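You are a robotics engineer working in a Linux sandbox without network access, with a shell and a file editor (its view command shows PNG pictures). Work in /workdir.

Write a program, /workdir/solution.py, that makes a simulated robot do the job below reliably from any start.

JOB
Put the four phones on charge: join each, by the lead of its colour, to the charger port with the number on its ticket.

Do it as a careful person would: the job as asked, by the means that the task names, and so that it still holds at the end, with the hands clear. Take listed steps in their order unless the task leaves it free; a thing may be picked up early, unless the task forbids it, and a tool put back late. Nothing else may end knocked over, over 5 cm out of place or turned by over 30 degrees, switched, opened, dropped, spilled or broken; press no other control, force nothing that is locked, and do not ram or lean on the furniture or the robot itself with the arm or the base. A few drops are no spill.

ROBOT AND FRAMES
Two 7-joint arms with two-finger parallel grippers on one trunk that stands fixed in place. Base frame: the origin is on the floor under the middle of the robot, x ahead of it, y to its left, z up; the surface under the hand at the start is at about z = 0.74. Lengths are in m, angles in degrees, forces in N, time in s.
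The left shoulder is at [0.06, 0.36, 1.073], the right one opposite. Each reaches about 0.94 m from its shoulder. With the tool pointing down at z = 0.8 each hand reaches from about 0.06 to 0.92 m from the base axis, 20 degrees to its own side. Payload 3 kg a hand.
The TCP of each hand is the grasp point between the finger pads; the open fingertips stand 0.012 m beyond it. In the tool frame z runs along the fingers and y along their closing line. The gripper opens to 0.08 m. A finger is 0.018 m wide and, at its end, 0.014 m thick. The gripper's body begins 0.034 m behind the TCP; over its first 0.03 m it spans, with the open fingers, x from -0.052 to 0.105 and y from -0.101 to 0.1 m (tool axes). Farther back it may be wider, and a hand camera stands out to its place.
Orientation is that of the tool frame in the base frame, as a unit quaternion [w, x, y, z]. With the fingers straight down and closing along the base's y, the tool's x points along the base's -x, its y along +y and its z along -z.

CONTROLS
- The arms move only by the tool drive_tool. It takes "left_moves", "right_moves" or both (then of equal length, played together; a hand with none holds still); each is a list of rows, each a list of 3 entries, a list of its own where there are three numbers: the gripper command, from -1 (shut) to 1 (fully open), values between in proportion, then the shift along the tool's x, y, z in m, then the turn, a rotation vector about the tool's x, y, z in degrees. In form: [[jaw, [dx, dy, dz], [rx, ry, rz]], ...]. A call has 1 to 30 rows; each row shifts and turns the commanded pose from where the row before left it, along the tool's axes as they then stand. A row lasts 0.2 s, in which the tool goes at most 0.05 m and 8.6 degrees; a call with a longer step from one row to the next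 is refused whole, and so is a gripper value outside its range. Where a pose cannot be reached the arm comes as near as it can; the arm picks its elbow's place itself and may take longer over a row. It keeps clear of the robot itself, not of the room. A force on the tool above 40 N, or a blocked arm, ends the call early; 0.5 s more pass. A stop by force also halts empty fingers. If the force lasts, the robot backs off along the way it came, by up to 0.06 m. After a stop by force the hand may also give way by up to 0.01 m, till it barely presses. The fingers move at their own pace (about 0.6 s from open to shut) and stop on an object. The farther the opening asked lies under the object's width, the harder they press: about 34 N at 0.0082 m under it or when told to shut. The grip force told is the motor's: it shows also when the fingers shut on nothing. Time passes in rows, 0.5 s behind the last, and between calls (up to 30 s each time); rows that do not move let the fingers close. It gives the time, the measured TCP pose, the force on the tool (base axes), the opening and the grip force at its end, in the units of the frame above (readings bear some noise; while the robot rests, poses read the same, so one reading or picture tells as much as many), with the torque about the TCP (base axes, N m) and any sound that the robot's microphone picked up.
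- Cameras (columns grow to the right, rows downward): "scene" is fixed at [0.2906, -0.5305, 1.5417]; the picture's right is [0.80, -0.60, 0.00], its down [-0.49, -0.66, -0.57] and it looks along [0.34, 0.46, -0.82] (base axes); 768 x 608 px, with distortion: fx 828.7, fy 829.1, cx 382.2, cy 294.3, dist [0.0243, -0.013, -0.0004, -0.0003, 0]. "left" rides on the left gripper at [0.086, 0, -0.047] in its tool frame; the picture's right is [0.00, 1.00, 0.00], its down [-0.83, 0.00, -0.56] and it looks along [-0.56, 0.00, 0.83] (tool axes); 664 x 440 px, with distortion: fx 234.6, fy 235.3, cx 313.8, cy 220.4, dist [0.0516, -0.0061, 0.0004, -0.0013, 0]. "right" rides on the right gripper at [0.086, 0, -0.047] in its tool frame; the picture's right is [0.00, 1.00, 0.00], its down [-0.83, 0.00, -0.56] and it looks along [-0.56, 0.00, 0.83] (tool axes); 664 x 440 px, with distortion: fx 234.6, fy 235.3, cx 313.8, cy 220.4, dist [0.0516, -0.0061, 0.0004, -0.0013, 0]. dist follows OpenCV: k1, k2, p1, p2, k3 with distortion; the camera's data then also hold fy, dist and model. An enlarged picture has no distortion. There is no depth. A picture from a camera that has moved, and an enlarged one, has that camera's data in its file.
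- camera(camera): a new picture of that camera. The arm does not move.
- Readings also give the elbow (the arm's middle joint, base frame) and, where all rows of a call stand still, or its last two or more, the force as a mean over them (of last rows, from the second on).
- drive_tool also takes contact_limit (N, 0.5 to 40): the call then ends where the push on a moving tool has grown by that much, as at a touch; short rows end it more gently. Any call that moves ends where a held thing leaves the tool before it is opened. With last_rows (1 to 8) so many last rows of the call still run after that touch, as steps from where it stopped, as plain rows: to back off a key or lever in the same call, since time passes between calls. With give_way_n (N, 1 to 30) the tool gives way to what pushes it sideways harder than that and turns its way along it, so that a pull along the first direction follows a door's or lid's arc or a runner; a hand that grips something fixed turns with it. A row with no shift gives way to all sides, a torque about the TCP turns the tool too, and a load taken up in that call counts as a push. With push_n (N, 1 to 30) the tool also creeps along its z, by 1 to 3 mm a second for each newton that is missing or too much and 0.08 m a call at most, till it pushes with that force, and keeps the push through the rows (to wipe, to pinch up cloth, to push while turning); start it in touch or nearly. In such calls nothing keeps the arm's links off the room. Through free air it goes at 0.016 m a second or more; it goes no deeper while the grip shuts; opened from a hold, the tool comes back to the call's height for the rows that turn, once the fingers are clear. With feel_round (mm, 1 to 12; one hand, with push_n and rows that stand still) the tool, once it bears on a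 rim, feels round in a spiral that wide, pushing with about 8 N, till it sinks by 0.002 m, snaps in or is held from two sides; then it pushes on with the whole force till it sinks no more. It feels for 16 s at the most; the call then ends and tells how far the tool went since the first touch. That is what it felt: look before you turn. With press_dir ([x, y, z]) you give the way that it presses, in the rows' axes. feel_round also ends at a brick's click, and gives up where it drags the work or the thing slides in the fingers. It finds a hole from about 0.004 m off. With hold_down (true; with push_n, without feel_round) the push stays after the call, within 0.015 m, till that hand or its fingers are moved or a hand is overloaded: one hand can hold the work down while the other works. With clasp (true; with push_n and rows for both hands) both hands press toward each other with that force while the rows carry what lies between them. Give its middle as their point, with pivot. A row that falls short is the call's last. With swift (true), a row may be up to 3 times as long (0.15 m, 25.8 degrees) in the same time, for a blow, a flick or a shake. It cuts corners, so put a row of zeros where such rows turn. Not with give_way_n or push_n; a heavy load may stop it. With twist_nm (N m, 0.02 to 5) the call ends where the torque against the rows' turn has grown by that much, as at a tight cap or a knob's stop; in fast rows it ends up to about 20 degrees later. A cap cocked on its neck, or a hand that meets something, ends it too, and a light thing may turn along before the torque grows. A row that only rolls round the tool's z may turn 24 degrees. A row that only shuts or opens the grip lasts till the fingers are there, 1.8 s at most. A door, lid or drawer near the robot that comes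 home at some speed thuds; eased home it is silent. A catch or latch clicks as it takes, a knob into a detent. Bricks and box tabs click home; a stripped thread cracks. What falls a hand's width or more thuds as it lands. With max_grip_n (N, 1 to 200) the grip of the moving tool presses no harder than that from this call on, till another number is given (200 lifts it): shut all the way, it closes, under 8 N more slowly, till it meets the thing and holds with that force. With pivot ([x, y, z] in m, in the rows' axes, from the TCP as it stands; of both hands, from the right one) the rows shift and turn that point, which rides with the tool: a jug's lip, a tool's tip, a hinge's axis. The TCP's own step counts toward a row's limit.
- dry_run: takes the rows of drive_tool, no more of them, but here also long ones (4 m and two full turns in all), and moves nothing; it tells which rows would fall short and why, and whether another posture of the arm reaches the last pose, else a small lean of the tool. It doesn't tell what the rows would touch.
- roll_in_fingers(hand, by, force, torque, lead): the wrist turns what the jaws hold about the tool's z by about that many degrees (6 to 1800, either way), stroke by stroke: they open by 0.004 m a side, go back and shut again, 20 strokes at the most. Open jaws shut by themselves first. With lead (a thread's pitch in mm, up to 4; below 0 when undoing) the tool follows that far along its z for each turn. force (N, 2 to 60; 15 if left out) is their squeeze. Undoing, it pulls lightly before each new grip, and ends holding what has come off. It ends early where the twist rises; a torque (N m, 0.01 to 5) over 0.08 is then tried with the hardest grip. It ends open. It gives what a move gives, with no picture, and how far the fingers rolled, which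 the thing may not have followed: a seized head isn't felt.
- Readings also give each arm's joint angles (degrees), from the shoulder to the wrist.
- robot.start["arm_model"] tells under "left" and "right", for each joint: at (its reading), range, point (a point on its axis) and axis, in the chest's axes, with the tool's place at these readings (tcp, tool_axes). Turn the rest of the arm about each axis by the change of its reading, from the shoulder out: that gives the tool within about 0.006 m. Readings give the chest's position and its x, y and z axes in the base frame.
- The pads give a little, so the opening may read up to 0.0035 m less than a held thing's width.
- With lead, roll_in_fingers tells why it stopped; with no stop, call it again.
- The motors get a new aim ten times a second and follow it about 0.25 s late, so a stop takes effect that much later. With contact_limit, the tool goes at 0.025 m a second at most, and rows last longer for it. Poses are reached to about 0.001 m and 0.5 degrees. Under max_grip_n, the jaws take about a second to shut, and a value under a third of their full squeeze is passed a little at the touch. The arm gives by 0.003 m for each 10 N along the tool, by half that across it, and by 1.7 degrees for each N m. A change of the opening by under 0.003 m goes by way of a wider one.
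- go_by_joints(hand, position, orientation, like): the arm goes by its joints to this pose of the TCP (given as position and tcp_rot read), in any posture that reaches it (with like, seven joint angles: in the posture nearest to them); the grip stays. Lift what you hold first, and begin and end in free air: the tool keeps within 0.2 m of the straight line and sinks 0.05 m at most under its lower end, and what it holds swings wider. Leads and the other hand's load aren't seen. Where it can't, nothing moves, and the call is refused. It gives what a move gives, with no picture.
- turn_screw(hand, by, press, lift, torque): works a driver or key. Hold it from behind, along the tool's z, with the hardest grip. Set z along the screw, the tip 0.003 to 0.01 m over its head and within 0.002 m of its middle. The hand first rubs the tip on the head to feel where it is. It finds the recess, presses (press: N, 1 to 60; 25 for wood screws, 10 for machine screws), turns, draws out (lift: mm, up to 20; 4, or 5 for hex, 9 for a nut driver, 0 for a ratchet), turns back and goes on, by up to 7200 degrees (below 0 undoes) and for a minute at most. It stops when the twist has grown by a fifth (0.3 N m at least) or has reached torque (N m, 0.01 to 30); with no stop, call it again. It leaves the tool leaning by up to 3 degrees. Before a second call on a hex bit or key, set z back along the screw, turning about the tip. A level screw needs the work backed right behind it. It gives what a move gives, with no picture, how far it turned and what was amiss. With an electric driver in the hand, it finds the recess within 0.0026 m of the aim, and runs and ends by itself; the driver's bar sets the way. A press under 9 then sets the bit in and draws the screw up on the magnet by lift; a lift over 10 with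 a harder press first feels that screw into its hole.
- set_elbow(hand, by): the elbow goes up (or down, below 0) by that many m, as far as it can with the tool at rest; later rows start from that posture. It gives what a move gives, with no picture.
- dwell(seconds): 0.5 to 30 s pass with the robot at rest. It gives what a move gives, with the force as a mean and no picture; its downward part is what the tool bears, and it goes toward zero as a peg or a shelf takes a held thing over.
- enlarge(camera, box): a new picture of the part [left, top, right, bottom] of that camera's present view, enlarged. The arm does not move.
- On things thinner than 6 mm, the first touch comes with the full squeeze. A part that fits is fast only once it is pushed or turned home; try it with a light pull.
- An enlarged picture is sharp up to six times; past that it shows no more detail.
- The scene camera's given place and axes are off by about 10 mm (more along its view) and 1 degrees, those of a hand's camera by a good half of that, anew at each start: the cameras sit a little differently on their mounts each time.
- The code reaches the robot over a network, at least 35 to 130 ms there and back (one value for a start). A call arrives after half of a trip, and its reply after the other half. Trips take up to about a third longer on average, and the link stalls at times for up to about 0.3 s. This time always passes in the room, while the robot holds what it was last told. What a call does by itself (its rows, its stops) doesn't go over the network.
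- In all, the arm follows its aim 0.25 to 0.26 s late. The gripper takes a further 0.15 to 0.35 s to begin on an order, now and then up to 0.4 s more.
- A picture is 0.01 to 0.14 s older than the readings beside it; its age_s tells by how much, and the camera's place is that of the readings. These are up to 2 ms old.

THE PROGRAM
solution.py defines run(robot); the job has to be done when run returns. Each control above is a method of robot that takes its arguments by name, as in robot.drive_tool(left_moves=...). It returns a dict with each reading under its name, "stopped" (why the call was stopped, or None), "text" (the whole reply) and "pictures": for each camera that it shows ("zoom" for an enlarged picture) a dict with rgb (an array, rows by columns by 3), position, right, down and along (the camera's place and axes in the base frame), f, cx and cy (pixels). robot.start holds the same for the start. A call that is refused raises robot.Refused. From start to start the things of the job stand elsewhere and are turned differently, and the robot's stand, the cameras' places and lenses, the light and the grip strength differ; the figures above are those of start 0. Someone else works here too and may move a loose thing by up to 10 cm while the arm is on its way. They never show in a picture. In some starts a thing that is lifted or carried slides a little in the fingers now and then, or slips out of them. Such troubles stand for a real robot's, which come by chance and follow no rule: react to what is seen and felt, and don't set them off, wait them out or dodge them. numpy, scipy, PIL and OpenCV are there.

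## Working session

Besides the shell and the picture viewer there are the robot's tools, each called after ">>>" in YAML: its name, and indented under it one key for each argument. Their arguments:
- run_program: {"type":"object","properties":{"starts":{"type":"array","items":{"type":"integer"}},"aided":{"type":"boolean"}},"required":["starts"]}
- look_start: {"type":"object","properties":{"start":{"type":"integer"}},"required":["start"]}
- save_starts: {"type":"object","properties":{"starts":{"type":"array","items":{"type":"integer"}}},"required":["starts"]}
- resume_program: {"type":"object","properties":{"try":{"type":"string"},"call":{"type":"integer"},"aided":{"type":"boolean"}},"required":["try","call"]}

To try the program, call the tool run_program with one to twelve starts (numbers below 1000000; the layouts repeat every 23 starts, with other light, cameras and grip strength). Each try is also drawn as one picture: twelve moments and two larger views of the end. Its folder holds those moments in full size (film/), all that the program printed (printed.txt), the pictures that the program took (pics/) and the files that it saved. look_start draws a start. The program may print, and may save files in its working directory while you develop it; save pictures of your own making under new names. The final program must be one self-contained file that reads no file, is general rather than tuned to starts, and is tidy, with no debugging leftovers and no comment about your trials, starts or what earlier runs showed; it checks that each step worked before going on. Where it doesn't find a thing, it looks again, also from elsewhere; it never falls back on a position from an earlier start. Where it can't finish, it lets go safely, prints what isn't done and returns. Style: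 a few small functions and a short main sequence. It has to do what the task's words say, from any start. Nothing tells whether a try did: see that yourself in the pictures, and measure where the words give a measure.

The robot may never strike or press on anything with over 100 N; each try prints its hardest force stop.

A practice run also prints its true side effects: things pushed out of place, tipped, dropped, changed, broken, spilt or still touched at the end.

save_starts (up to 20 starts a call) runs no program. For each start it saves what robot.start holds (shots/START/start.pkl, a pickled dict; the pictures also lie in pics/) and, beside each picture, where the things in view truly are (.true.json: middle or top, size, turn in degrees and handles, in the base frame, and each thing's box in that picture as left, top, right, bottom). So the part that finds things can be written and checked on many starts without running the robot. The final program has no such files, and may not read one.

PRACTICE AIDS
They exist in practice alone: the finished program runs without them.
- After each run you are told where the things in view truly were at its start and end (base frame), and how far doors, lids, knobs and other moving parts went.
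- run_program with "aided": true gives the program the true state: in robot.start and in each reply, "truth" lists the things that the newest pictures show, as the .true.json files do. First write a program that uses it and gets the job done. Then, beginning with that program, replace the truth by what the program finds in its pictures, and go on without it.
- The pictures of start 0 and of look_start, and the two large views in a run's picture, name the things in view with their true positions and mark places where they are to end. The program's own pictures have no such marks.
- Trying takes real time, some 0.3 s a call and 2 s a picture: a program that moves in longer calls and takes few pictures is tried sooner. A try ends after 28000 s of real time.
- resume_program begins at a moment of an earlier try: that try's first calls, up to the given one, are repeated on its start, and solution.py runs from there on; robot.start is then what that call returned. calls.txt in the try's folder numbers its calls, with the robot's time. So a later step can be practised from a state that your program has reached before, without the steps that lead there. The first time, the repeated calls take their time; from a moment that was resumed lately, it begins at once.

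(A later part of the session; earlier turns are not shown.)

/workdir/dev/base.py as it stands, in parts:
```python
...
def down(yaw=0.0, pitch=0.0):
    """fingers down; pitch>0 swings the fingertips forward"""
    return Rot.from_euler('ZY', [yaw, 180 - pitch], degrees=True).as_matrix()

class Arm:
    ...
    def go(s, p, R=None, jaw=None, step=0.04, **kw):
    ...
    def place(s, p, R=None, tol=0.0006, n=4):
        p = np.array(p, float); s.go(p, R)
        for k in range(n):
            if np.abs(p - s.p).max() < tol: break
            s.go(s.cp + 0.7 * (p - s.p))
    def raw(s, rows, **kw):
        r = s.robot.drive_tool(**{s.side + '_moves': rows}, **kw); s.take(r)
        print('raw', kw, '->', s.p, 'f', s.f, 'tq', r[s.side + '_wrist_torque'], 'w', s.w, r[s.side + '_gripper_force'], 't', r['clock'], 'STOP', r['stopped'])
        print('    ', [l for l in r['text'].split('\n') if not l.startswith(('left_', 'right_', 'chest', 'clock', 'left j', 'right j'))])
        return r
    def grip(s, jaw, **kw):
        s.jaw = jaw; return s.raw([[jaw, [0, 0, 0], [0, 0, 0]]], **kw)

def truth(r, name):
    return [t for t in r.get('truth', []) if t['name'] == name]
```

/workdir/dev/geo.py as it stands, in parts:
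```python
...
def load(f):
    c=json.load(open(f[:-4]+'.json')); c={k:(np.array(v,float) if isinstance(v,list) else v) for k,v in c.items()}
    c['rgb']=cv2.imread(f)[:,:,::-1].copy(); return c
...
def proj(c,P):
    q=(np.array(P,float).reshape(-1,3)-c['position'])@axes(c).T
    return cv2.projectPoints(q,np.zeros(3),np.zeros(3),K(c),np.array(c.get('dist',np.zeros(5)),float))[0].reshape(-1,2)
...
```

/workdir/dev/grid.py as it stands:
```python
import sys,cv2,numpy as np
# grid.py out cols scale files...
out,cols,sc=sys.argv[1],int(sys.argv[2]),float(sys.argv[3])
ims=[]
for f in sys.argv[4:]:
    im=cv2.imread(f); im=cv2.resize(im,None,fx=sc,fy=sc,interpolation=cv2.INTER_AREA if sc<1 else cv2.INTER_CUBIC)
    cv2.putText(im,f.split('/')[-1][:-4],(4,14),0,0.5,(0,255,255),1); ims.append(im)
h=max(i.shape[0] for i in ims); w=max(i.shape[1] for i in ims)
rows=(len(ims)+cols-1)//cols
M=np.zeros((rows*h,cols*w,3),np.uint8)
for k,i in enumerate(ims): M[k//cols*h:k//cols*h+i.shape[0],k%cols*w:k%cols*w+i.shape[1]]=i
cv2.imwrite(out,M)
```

View /workdir/dev/g.png

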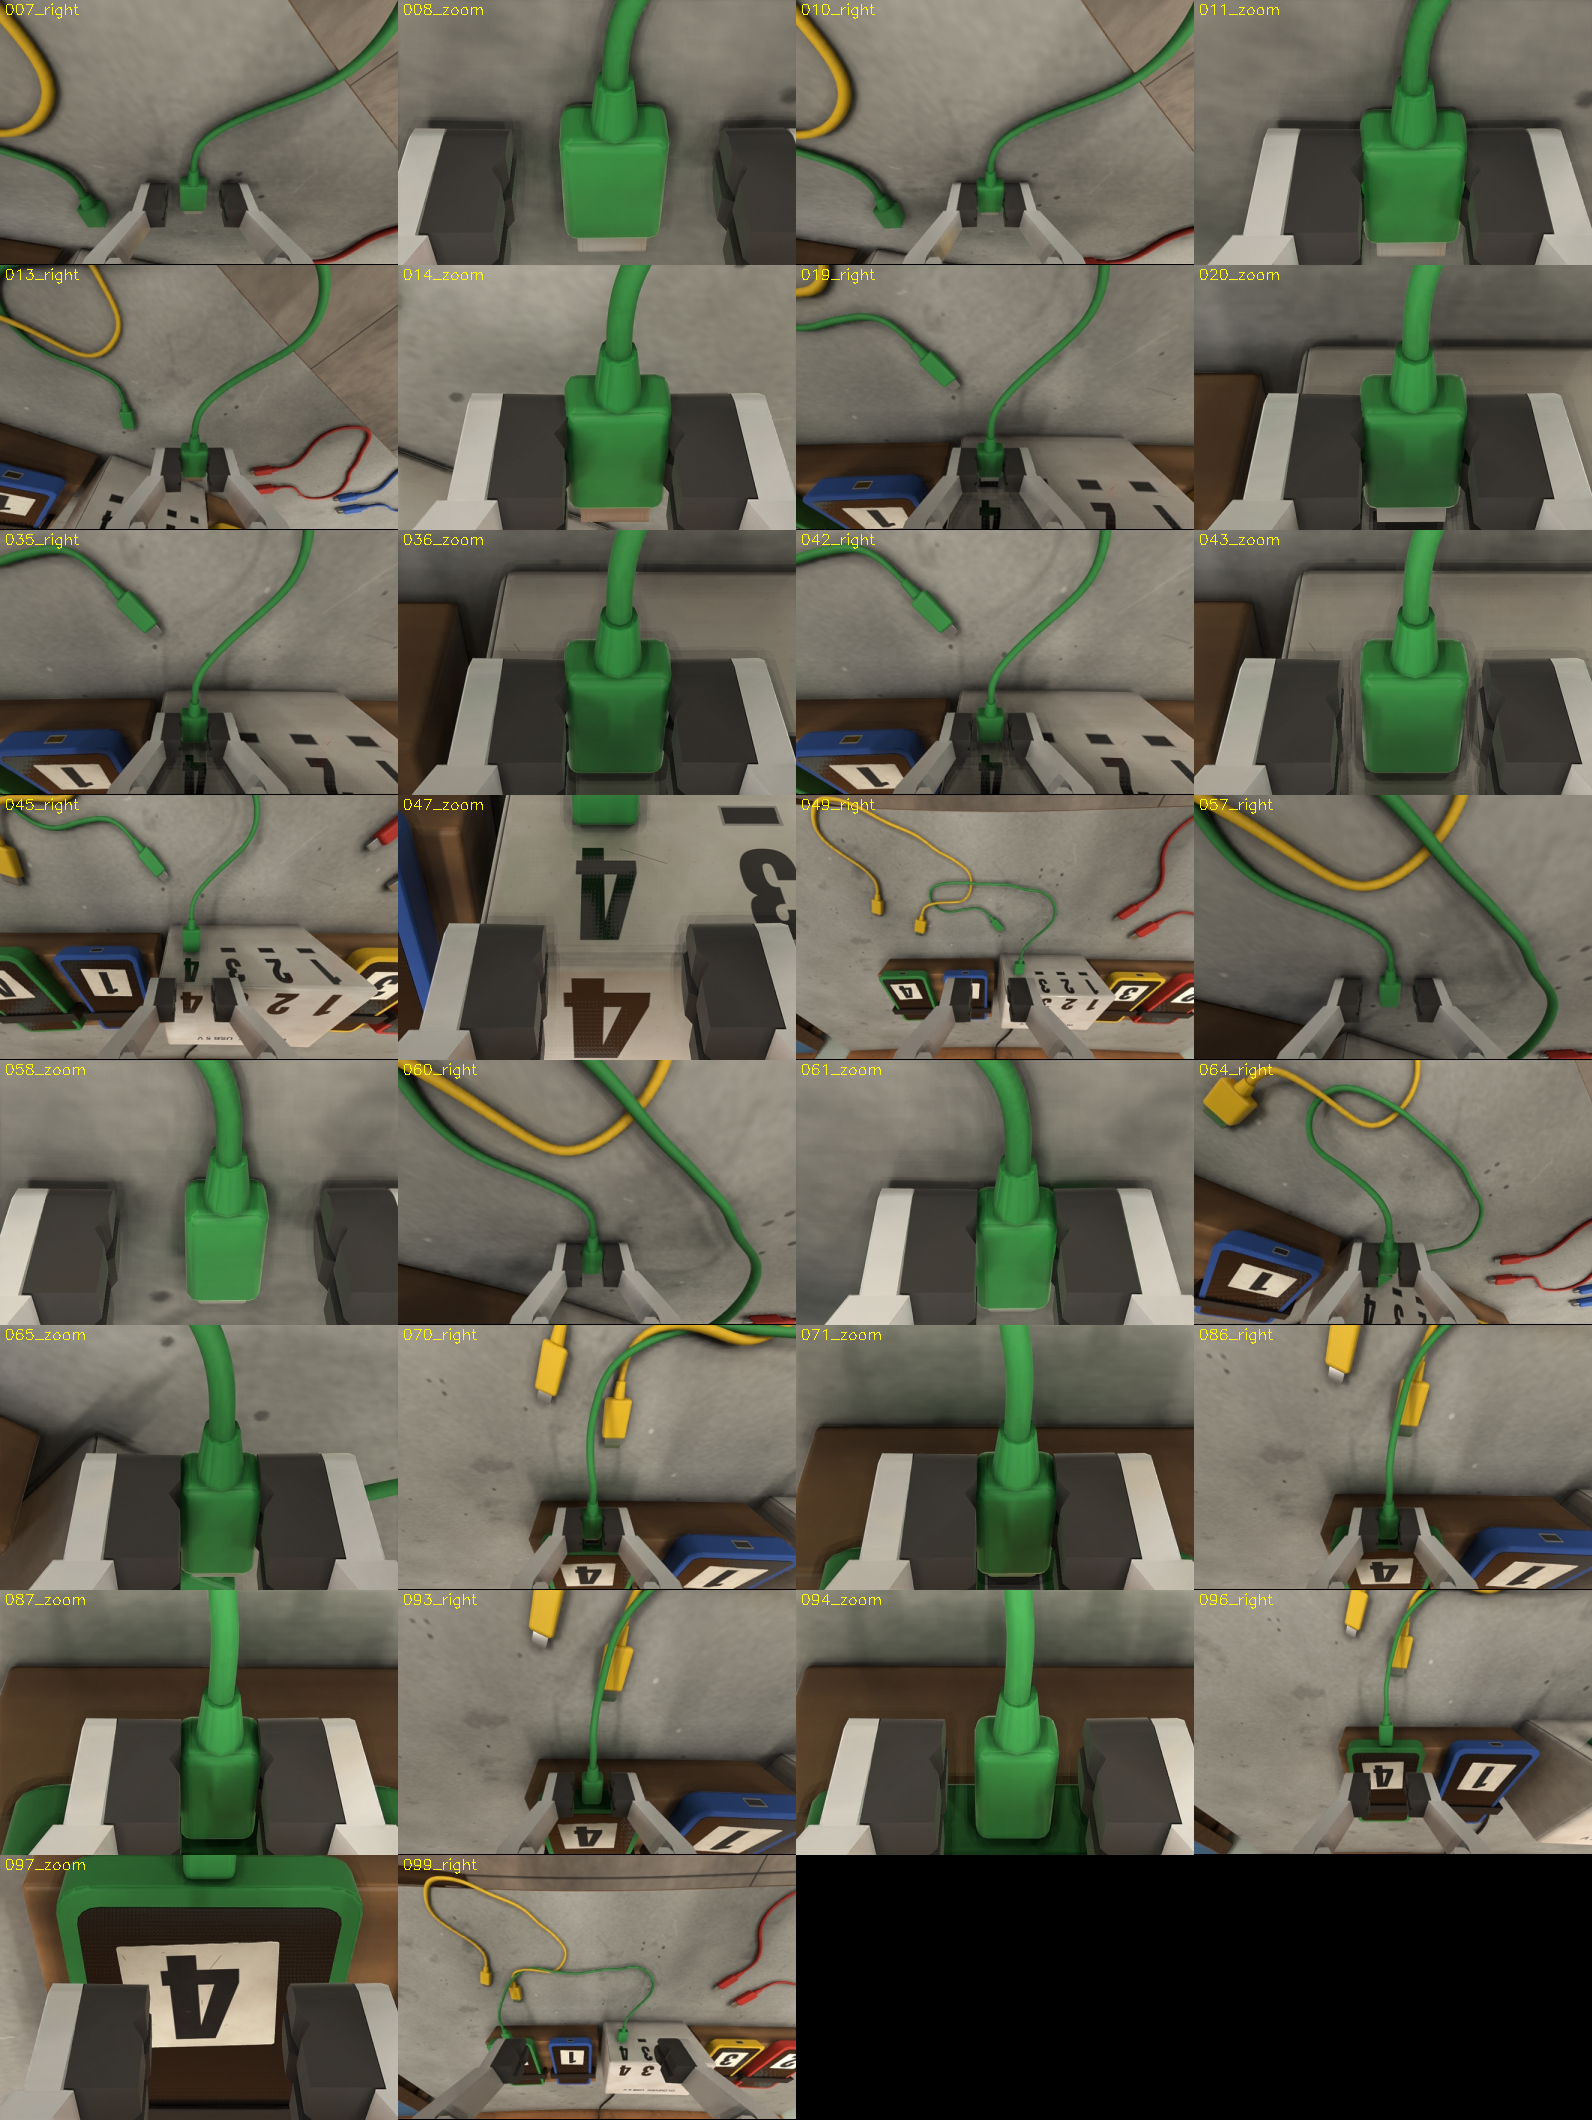

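```bash
cd /workdir; cat > dev/e6.py <<'E'
def run(robot):
    import sys; sys.stdout = open('log.txt', 'w', buffering=1)
    L, a = Arm(robot, 'left'), Arm(robot, 'right')
    P = 10
    Z = [[-1, [0, 0, 0], [0, 0, 0]]]
    for name, c, yaw, port in (('wide green plug', [0.632, -0.088], 37, [0.76, -0.0942, 0.786]), ('narrow green plug', None, 0, [0.76, -0.2875, 0.786])):
        if c is None:
            a.go([0.64, -0.15, 0.9], down()); t = truth(robot.camera(camera='right'), name)[0]; print(t); c = t['centre'][:2]; yaw = t['yaw'] + 90
        d = np.array([np.cos(np.radians(yaw)), np.sin(np.radians(yaw)), 0])
        g = np.array([*c, 0.755]) - 0.004 * d
        a.go(g + [0, 0, 0.04], down(yaw, P), jaw=-0.2); a.place(g + [0, 0, 0.005]); a.place(g)
        a.grip(-1); hz = a.p[2] - 0.744
        a.go(g + [0, 0, 0.06])
        home = np.array(port) + [-0.013 - 0.004, 0, hz]
        a.go(home + [-0.03, 0, 0.02], down(0, P))
        fw = lambda s: [-1, (a.cR.T @ [s, 0, 0]).tolist(), [0, 0, 0]]
        for dy, dz in [(0, 0), (1, 0), (2, 0), (3, 0), (-1.5, 0), (-2.5, 0), (0, 1), (0, 2), (0, 3), (0, -1), (0, -2), (0, -3), (1.5, 1.5), (0, 0)]:
            a.place(home + [-0.014, dy / 1000, dz / 1000]); e = (a.p - home) * 1000
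            r = a.raw([fw(0.004)] * 6, contact_limit=18)
            e2 = (a.p - home) * 1000; f = a.f; t = truth(robot.camera(camera='right'), name)[0]
            print('RES', name[:4], dy, dz, e.round(1), '->', e2.round(1), f, 'snap' in r['text'], t['centre'], t['yaw'], t['tilt'], r['stopped'])
            if (dy, dz) == (0, 0) and 'seen' in dir(): del seen; break
            seen = 1
            if (dy, dz) == (0, 0):
                for k in range(12): a.raw([fw(-0.0015)] + Z * 2); print('RES pull', ((a.p - home) * 1000).round(1), a.f, 'heard' in a.r['text'])
            else:
                a.raw([fw(-0.006)] * 3)
            a.cp, a.cR = a.p.copy(), a.R.copy(); a.go(home + [-0.016, 0, 0], down(0, P))
            # resynchronise
            print('RES back', ((a.p - home) * 1000).round(1))
        a.grip(-0.45); a.cp = a.p.copy(); a.go(a.p + [0, 0, 0.05])
    a.go([0.6, -0.12, 0.85], down(), jaw=-0.3)
    L.go([0.6, 0.25, 0.98], down(-90, 50)); robot.camera(camera='left'); robot.enlarge(camera='left', box=[214, 120, 414, 280])
    a.go([0.6, -0.12, 0.85], down(90)); robot.camera(camera='left'); robot.enlarge(camera='left', box=[214, 120, 414, 280])
E
cat dev/base.py dev/e6.py > solution.py
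```

```text
(no output)
```

>>> run_program:
  starts: [0]
  aided: true

```text
start 0: the program ran to its end; ended at 227 s after 228 calls; force stops 0; side effects: none; picture: runs/009_start0/film.png
truly, at the start (base frame, m): red charging lead middle [0.616, 0.138, 0.742]; wide red plug middle [0.699, 0.113, 0.744], turned -126.0 degrees; narrow red plug middle [0.665, 0.067, 0.744], turned -126.0 degrees; yellow charging lead middle [0.597, -0.253, 0.743]; wide yellow plug middle [0.691, -0.257, 0.745], turned -111.0 degrees; narrow yellow plug middle [0.656, -0.311, 0.744], turned -113.0 degrees; blue charging lead middle [0.56, 0.287, 0.741]; wide blue plug middle [0.647, 0.289, 0.744], turned -107.0 degrees; narrow blue plug middle [0.63, 0.236, 0.744], turned -107.0 degrees; green charging lead middle [0.594, -0.161, 0.743]; wide green plug middle [0.632, -0.088, 0.744], turned -53.0 degrees; narrow green plug middle [0.688, -0.13, 0.744], turned -56.0 degrees
truly, at the end (base frame, m): red charging lead middle [0.616, 0.138, 0.742]; wide red plug middle [0.699, 0.113, 0.744], turned -126.0 degrees; narrow red plug middle [0.665, 0.067, 0.744], turned -126.0 degrees; yellow charging lead middle [0.595, -0.263, 0.743]; wide yellow plug middle [0.661, -0.294, 0.745], turned -131.0 degrees; narrow yellow plug middle [0.656, -0.311, 0.744], turned -113.0 degrees; blue charging lead middle [0.56, 0.287, 0.741]; wide blue plug middle [0.647, 0.289, 0.744], turned -107.0 degrees; narrow blue plug middle [0.63, 0.236, 0.744], turned -107.0 degrees; green charging lead middle [0.664, -0.173, 0.758]; wide green plug middle [0.747, -0.094, 0.786], turned -89.0 degrees; narrow green plug middle [0.747, -0.287, 0.786], turned -90.0 degrees
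```

```bash
cd /workdir; d=$(ls -d runs/* | tail -1); grep "^RES" $d/log.txt | sed -E "s/ +/ /g" | cut -c1-220; grep -A1 contact_limit $d/log.txt | head -4; tail -4 $d/log.txt; python3 dev/grid.py dev/g.png 2 1 $(ls $d/pics/*.png | tail -4)
```

```text
RES wide 0 0 [-14.2 -0.1 0.3] -> [ 0.3 0.1 -0.3] [-0.6 -0.2 -1.3] True [0.747, -0.094, 0.786] -90.0 89 stopped in row 6 (right hand): the force on the tool changed by as much as was asked; the commanded pose now lies on 
RES pull [ 0.2 0. -0.4] [ 5.7 1.1 -3.7] False
RES pull [-0.6 -0.1 -0.3] [ 7.1 1.6 -4. ] False
RES pull [-2. -0.4 -0.3] [ 7.6 0.8 -3. ] False
RES pull [-3.6 -0.5 -0.4] [ 9.2 0.7 -2.8] False
RES pull [-6.1 -0.2 -0.4] [ 2.7 0.8 -2.3] False
RES pull [-8.7 -0.2 -0.5] [-0.7 -0.5 -2.1] True
RES pull [-9.3 0.7 0.8] [ 1.6 2.3 -5.4] False
RES pull [-10.8 1. 1. ] [ 0.3 0.3 -0.5] False
RES pull [-12. 0.7 1.2] [-0.2 -0.7 -0.4] False
RES pull [-14.4 0.2 0.7] [-0.4 0.4 0. ] False
RES pull [-15.9 0.1 0.7] [-0.3 0.8 -0.9] False
RES pull [-17.3 -0.3 0.6] [-0.2 -0.3 0.3] False
RES back [-15.8 0.6 0.8]
RES wide 1 0 [-14.1 1.5 0.5] -> [0.1 0.4 0. ] [-2.4 -1. 0.8] True [0.747, -0.094, 0.786] -90.0 88 stopped in row 6 (right hand): the force on the tool changed by as much as was asked; the commanded pose now lies on the r
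RES back [-16.4 0.3 0.6]
RES wide 2 0 [-13.8 2.1 0.5] -> [-8.7 2.8 -0.3] [-2.7 -0.2 -0.5] False [0.738, -0.091, 0.786] -90.0 88 stopped in row 5 (right hand): the force on the tool changed by as much as was asked; the commanded pose now lies on 
RES back [-16. -0.7 -1. ]
RES wide 3 0 [-14.1 3.2 0.1] -> [-8.7 2.8 -0.7] [-2.9 0.3 1. ] False [0.738, -0.091, 0.786] -90.0 89 stopped in row 4 (right hand): the force on the tool changed by as much as was asked; the commanded pose now lies on th
RES back [-17.3 -0.6 -0.5]
RES wide -1.5 0 [-13.9 -2.1 0.1] -> [-8.7 -2.2 -0.6] [-3.6 0.7 0.6] False [0.738, -0.096, 0.786] -90.0 88 stopped in row 5 (right hand): the force on the tool changed by as much as was asked; the commanded pose now lies 
RES back [-17. 0.6 0.2]
RES wide -2.5 0 [-14.4 -3.1 0.1] -> [-8.7 -1.7 -1.8] [-2.9 1.2 0.7] False [0.738, -0.096, 0.784] -91.0 89 stopped in row 5 (right hand): the force on the tool changed by as much as was asked; the commanded pose now lies 
RES back [-16.4 -0.2 -0.4]
RES wide 0 1 [-13.8 0.1 0.8] -> [0. 0.3 0. ] [-4.6 0.4 0.6] True [0.747, -0.094, 0.786] -90.0 88 stopped in row 6 (right hand): the force on the tool changed by as much as was asked; the commanded pose now lies on the ro
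RES back [-16.2 -0.4 0.5]
RES wide 0 2 [-13.8 -0.8 2.1] -> [0.2 0. 0.7] [-1.8 1. -1.8] True [0.747, -0.094, 0.787] -90.0 87 stopped in row 6 (right hand): the force on the tool changed by as much as was asked; the commanded pose now lies on the r
RES back [-17.2 0.6 0. ]
RES wide 0 3 [-14.1 0.5 2.5] -> [0.1 0.3 1. ] [-2.7 -2.3 -2.3] True [0.747, -0.094, 0.787] -90.0 86 stopped in row 6 (right hand): the force on the tool changed by as much as was asked; the commanded pose now lies on the
RES back [-16.1 0. -0.4]
RES wide 0 -1 [-14. -0.3 -0.4] -> [-8.5 0.4 -1.7] [-4.3 -1. 1.1] False [0.738, -0.094, 0.784] -90.0 85 stopped in row 5 (right hand): the force on the tool changed by as much as was asked; the commanded pose now lies on 
RES back [-16.8 0.4 -0.3]
RES wide 0 -2 [-13.9 0. -1. ] -> [-8.6 0.1 -2.4] [-2.2 -0.3 0.4] False [0.738, -0.094, 0.784] -90.0 86 stopped in row 5 (right hand): the force on the tool changed by as much as was asked; the commanded pose now lies on 
RES back [-16.7 -0.8 0. ]
RES wide 0 -3 [-14.4 -0.6 -3.2] -> [-8.6 -0.1 -4. ] [-1.9 -0.6 -0.4] False [0.738, -0.094, 0.782] -90.0 86 stopped in row 5 (right hand): the force on the tool changed by as much as was asked; the commanded pose now lies
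RES back [-15.6 0.4 0.1]
RES wide 1.5 1.5 [-14.4 1.8 1.8] -> [0.2 0.3 1.3] [-1.5 -1.6 0.1] True [0.747, -0.094, 0.787] -90.0 86 stopped in row 6 (right hand): the force on the tool changed by as much as was asked; the commanded pose now lies on 
RES back [-15.8 0.5 0.3]
RES wide 0 0 [-14.5 -0.1 -0.2] -> [0.2 0.1 0.6] [-2.5 -0.6 0.8] True [0.747, -0.094, 0.787] -90.0 87 stopped in row 6 (right hand): the force on the tool changed by as much as was asked; the commanded pose now lies on th
RES narr 0 0 [-13.6 0.4 -0.1] -> [-1. 0.3 -0.3] [0.6 0.8 0. ] True [0.747, -0.287, 0.786] -90.0 90 stopped in row 6 (right hand): the force on the tool changed by as much as was asked; the commanded pose now lies on the 
RES pull [-1. 0.3 -0.3] [ 0.1 0.4 -0.5] False
RES pull [-1.2 0.4 -0.4] [ 6.5 -0.8 -1.6] False
RES pull [-2.1 0.2 -0.7] [ 6.4 0.6 -2.8] False
RES pull [-3.4 0.1 -0.4] [ 7.9 0.1 -2.7] False
RES pull [-7.5 0.4 -0.3] [-0.3 -1.6 -0.7] True
RES pull [-8.9 0.1 -0.3] [-0.3 1.1 0. ] False
RES pull [-10.3 0.1 -0.5] [0.8 0.4 0.4] False
RES pull [-11.9 -0.5 -0.2] [-0.5 -0.2 0.1] False
RES pull [-14. 0. 0.] [-0.1 0.3 -0.7] False
RES pull [-15.2 -0.1 -0.3] [-0.3 -0.8 0. ] False
RES pull [-16.8 -0.3 0.8] [-0.3 -0.3 -1.4] False
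RES pull [-18.8 0.2 0.8] [0.9 0. 0.1] False
RES back [-15.9 0.8 -0.3]
RES narr 1 0 [-13.8 1.2 -0.4] -> [-1.1 0.5 0. ] [-2.3 -0.9 0.3] True [0.747, -0.287, 0.786] -90.0 89 stopped in row 6 (right hand): the force on the tool changed by as much as was asked; the commanded pose now lies on th
RES back [-16.6 -0.2 -0.8]
RES narr 2 0 [-14.6 1.9 -0.4] -> [-1. 0.6 -0.2] [-1.7 -1.3 -0.1] True [0.747, -0.287, 0.786] -90.0 89 stopped in row 6 (right hand): the force on the tool changed by as much as was asked; the commanded pose now lies on t
RES back [-15.9 0.6 0.7]
RES narr 3 0 [-14.2 3.5 0.4] -> [-7.4 4.6 -0.1] [-3.1 1.1 0.5] False [0.74, -0.283, 0.786] -90.0 89 stopped in row 5 (right hand): the force on the tool changed by as much as was asked; the commanded pose now lies on the
RES back [-15.7 0.8 0.1]
RES narr -1.5 0 [-13.9 -1. -0.1] -> [-0.9 -0.1 0.1] [-2.4 1.5 -0.2] True [0.747, -0.288, 0.786] -90.0 89 stopped in row 6 (right hand): the force on the tool changed by as much as was asked; the commanded pose now lies o
RES back [-16.8 0.7 0.3]
RES narr -2.5 0 [-13.8 -2.8 0.2] -> [-7.6 -2.5 -0.9] [-1.9 0.1 -0.4] False [0.74, -0.29, 0.785] -90.0 89 stopped in row 5 (right hand): the force on the tool changed by as much as was asked; the commanded pose now lies o
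RES back [-16.9 -0.2 0. ]
RES narr 0 1 [-13.5 -0.2 1.6] -> [-0.9 -0.1 0.6] [-4.3 1. 0.3] True [0.747, -0.288, 0.787] -90.0 87 stopped in row 6 (right hand): the force on the tool changed by as much as was asked; the commanded pose now lies on the
RES back [-16.3 0.4 -0.1]
RES narr 0 2 [-13.9 -0.4 2.3] -> [-0.9 0.7 1.6] [-1.8 -0.9 -1.3] True [0.747, -0.287, 0.787] -90.0 85 stopped in row 6 (right hand): the force on the tool changed by as much as was asked; the commanded pose now lies on t
RES back [-16.1 -0.2 -0.1]
RES narr 0 3 [-14.6 -0.2 2.8] -> [-0.9 0. 2. ] [-1.5 1.3 -2.2] True [0.747, -0.287, 0.788] -90.0 83 stopped in row 6 (right hand): the force on the tool changed by as much as was asked; the commanded pose now lies on the
RES back [-16.4 0.3 -0.9]
RES narr 0 -1 [-14.6 -0.4 -0.8] -> [-6.7 0.5 -2.1] [-2.9 -0.7 1.4] False [0.741, -0.287, 0.784] -90.0 83 stopped in row 5 (right hand): the force on the tool changed by as much as was asked; the commanded pose now lies o
RES back [-16.7 0. 0.5]
RES narr 0 -2 [-13.8 0.2 -2.2] -> [-7.1 0.7 -3.5] [-2.7 -0.1 0.3] False [0.741, -0.287, 0.782] -90.0 83 stopped in row 5 (right hand): the force on the tool changed by as much as was asked; the commanded pose now lies on
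RES back [-15.9 -0.3 -0.8]
RES narr 0 -3 [-14.1 -0.3 -2.6] -> [-6.9 -0.1 -3.4] [-2.2 -0.7 -0.3] False [0.74, -0.288, 0.782] -90.0 83 stopped in row 5 (right hand): the force on the tool changed by as much as was asked; the commanded pose now lies 
RES back [-16.2 -0.2 -0.7]
RES narr 1.5 1.5 [-14.1 1.9 1.8] -> [-0.9 0.5 1.4] [-1.3 0.6 -0.5] True [0.747, -0.287, 0.787] -90.0 85 stopped in row 6 (right hand): the force on the tool changed by as much as was asked; the commanded pose now lies on
RES back [-16.4 0.4 -0.1]
RES narr 0 0 [-14.4 0.2 -0.3] -> [-0.8 0.2 0.5] [-1.5 0.4 -0.1] True [0.747, -0.287, 0.787] -90.0 88 stopped in row 6 (right hand): the force on the tool changed by as much as was asked; the commanded pose now lies on th
raw {'contact_limit': 18} -> [ 0.7433 -0.0941  0.7967] f [-0.6 -0.2 -1.3] tq [0.01, -0.04, -0.03] w 0.0149 33.7 t 16.8 STOP stopped in row 6 (right hand): the force on the tool changed by as much as was asked; the commanded pose now lies on the row's line, as far along as the tool got
     ['heard: snap', "stopped in row 6 (right hand): the force on the tool changed by as much as was asked; the commanded pose now lies on the row's line, as far along as the tool got"]
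--
raw {'contact_limit': 18} -> [ 0.7431 -0.0938  0.797 ] f [-2.4 -1.   0.8] tq [-0.01, -0.02, -0.04] w 0.0149 34.2 t 36.3 STOP stopped in row 6 (right hand): the force on the tool changed by as much as was asked; the commanded pose now lies on the row's line, as far along as the tool got
right go [ 0.7425 -0.2874  0.8482] -> [ 0.7434 -0.287   0.8469] err [ 0.9  0.4 -1.3] [-0.01 -0.44  0.11] f [ 0.4  0.2 -0.1] w 0.0214 t 218.6 []
right go [ 0.6  -0.12  0.85] -> [ 0.5998 -0.1213  0.8492] err [-0.2 -1.3 -0.8] [-0.11 -0.23 -0.  ] f [-0.2 -0.5  0.4] w 0.0278 t 220.4 []
left go [0.6  0.25 0.98] -> [0.5996 0.2511 0.9804] err [-0.4  1.1  0.4] [-0.09 -0.22  0.1 ] f [ 0.  -0.7  0.2] w 0.0799 t 223.7 []
right go [ 0.6  -0.12  0.85] -> [ 0.5995 -0.1203  0.8488] err [-0.5 -0.3 -1.2] [ 0.16 -0.32  0.4 ] f [-1.2 -0.3 -0.1] w 0.0278 t 227.0 []
```

View /workdir/dev/g.png

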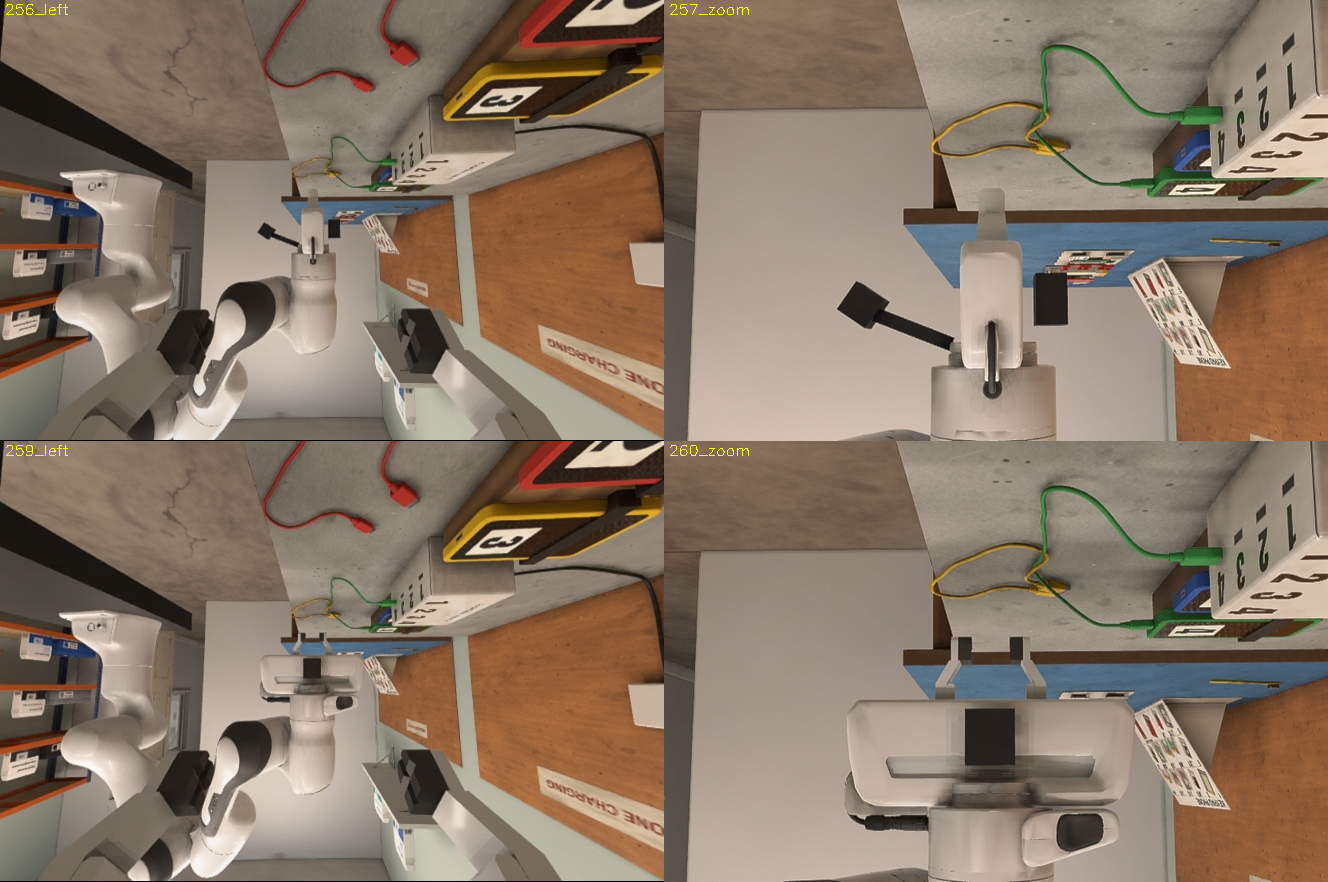

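```bash
cd /workdir
cat > dev/col.py <<'E'
import pickle,json,numpy as np,cv2,sys
sys.path.insert(0,'dev'); from geo import *
S={}
for i in range(23):
    s=pickle.load(open(f'shots/{i}/start.pkl','rb'))
    for side in('left','right'):
        c=s['pictures'][side]; im=c['rgb'].astype(np.float32)
        g=np.mgrid[0.58:0.72:0.005,-0.3:0.25:0.005].reshape(2,-1).T
        uv=proj(c,np.c_[g,np.full(len(g),0.74)]).astype(int); uv=uv[(uv[:,0]>0)&(uv[:,0]<664)&(uv[:,1]>0)&(uv[:,1]<295)]
        w=np.median(im[uv[:,1],uv[:,0]],0); S.setdefault('table',[]).append([*(w/w.mean()),w.mean()])
        hsv=cv2.cvtColor(im/w,cv2.COLOR_RGB2HSV)
        for t in json.load(open(f'shots/{i}/pics/000_{side}.true.json'))['things']:
            if 'wide' in t['name']:
                l,u,r,b=t['box']; p=cv2.blur(hsv[...,1],(3,3))[max(u,0):b,max(l,0):r]
                if p.size<100: continue
                y,x=np.unravel_index(p.argmax(),p.shape); h=hsv[max(u,0)+y,max(l,0)+x].copy()
                if h[0]>330: h[0]-=360
                S.setdefault(t['name'],[]).append(h)
np.set_printoptions(suppress=True,precision=2)
for k,v in S.items(): print(k,*np.percentile(v,[0,10,50,90,100],axis=0))
E
python3 dev/col.py
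```

```text
Traceback (most recent call last):
  File "/workdir/dev/col.py", line 14, in <module>
    l,u,r,b=t['box']; p=cv2.blur(hsv[...,1],(3,3))[max(u,0):b,max(l,0):r]
            ~^^^^^^^
KeyError: 'box'
```

```bash
cd /workdir; sed -i "s/if 'wide' in t\['name'\]:/if 'wide' in t['name'] and 'box' in t:/" dev/col.py; python3 dev/col.py
```

```text
table [  0.99   1.     0.86 113.33] [  1.05   1.     0.88 122.17] [  1.08   1.01   0.9  138.67] [  1.11   1.03   0.94 165.67] [  1.13   1.04   1.   186.33]
wide red plug [2.57 0.71 0.67] [2.82 0.73 0.77] [3.49 0.75 1.18] [4.22 0.83 1.38] [5.09 0.87 1.49]
wide yellow plug [3.34 0.6  0.14] [31.52  0.71  0.93] [47.14  0.83  1.36] [50.44  0.91  1.62] [222.28   1.     1.68]
wide blue plug [220.42   0.67   0.68] [220.93   0.7    0.77] [221.88   0.72   1.37] [222.64   0.76   1.49] [223.13   0.77   1.64]
wide green plug [11.46  0.56  0.51] [130.7    0.59   0.6 ] [132.81   0.61   0.95] [134.44   0.67   1.01] [135.82   0.72   1.12]
```

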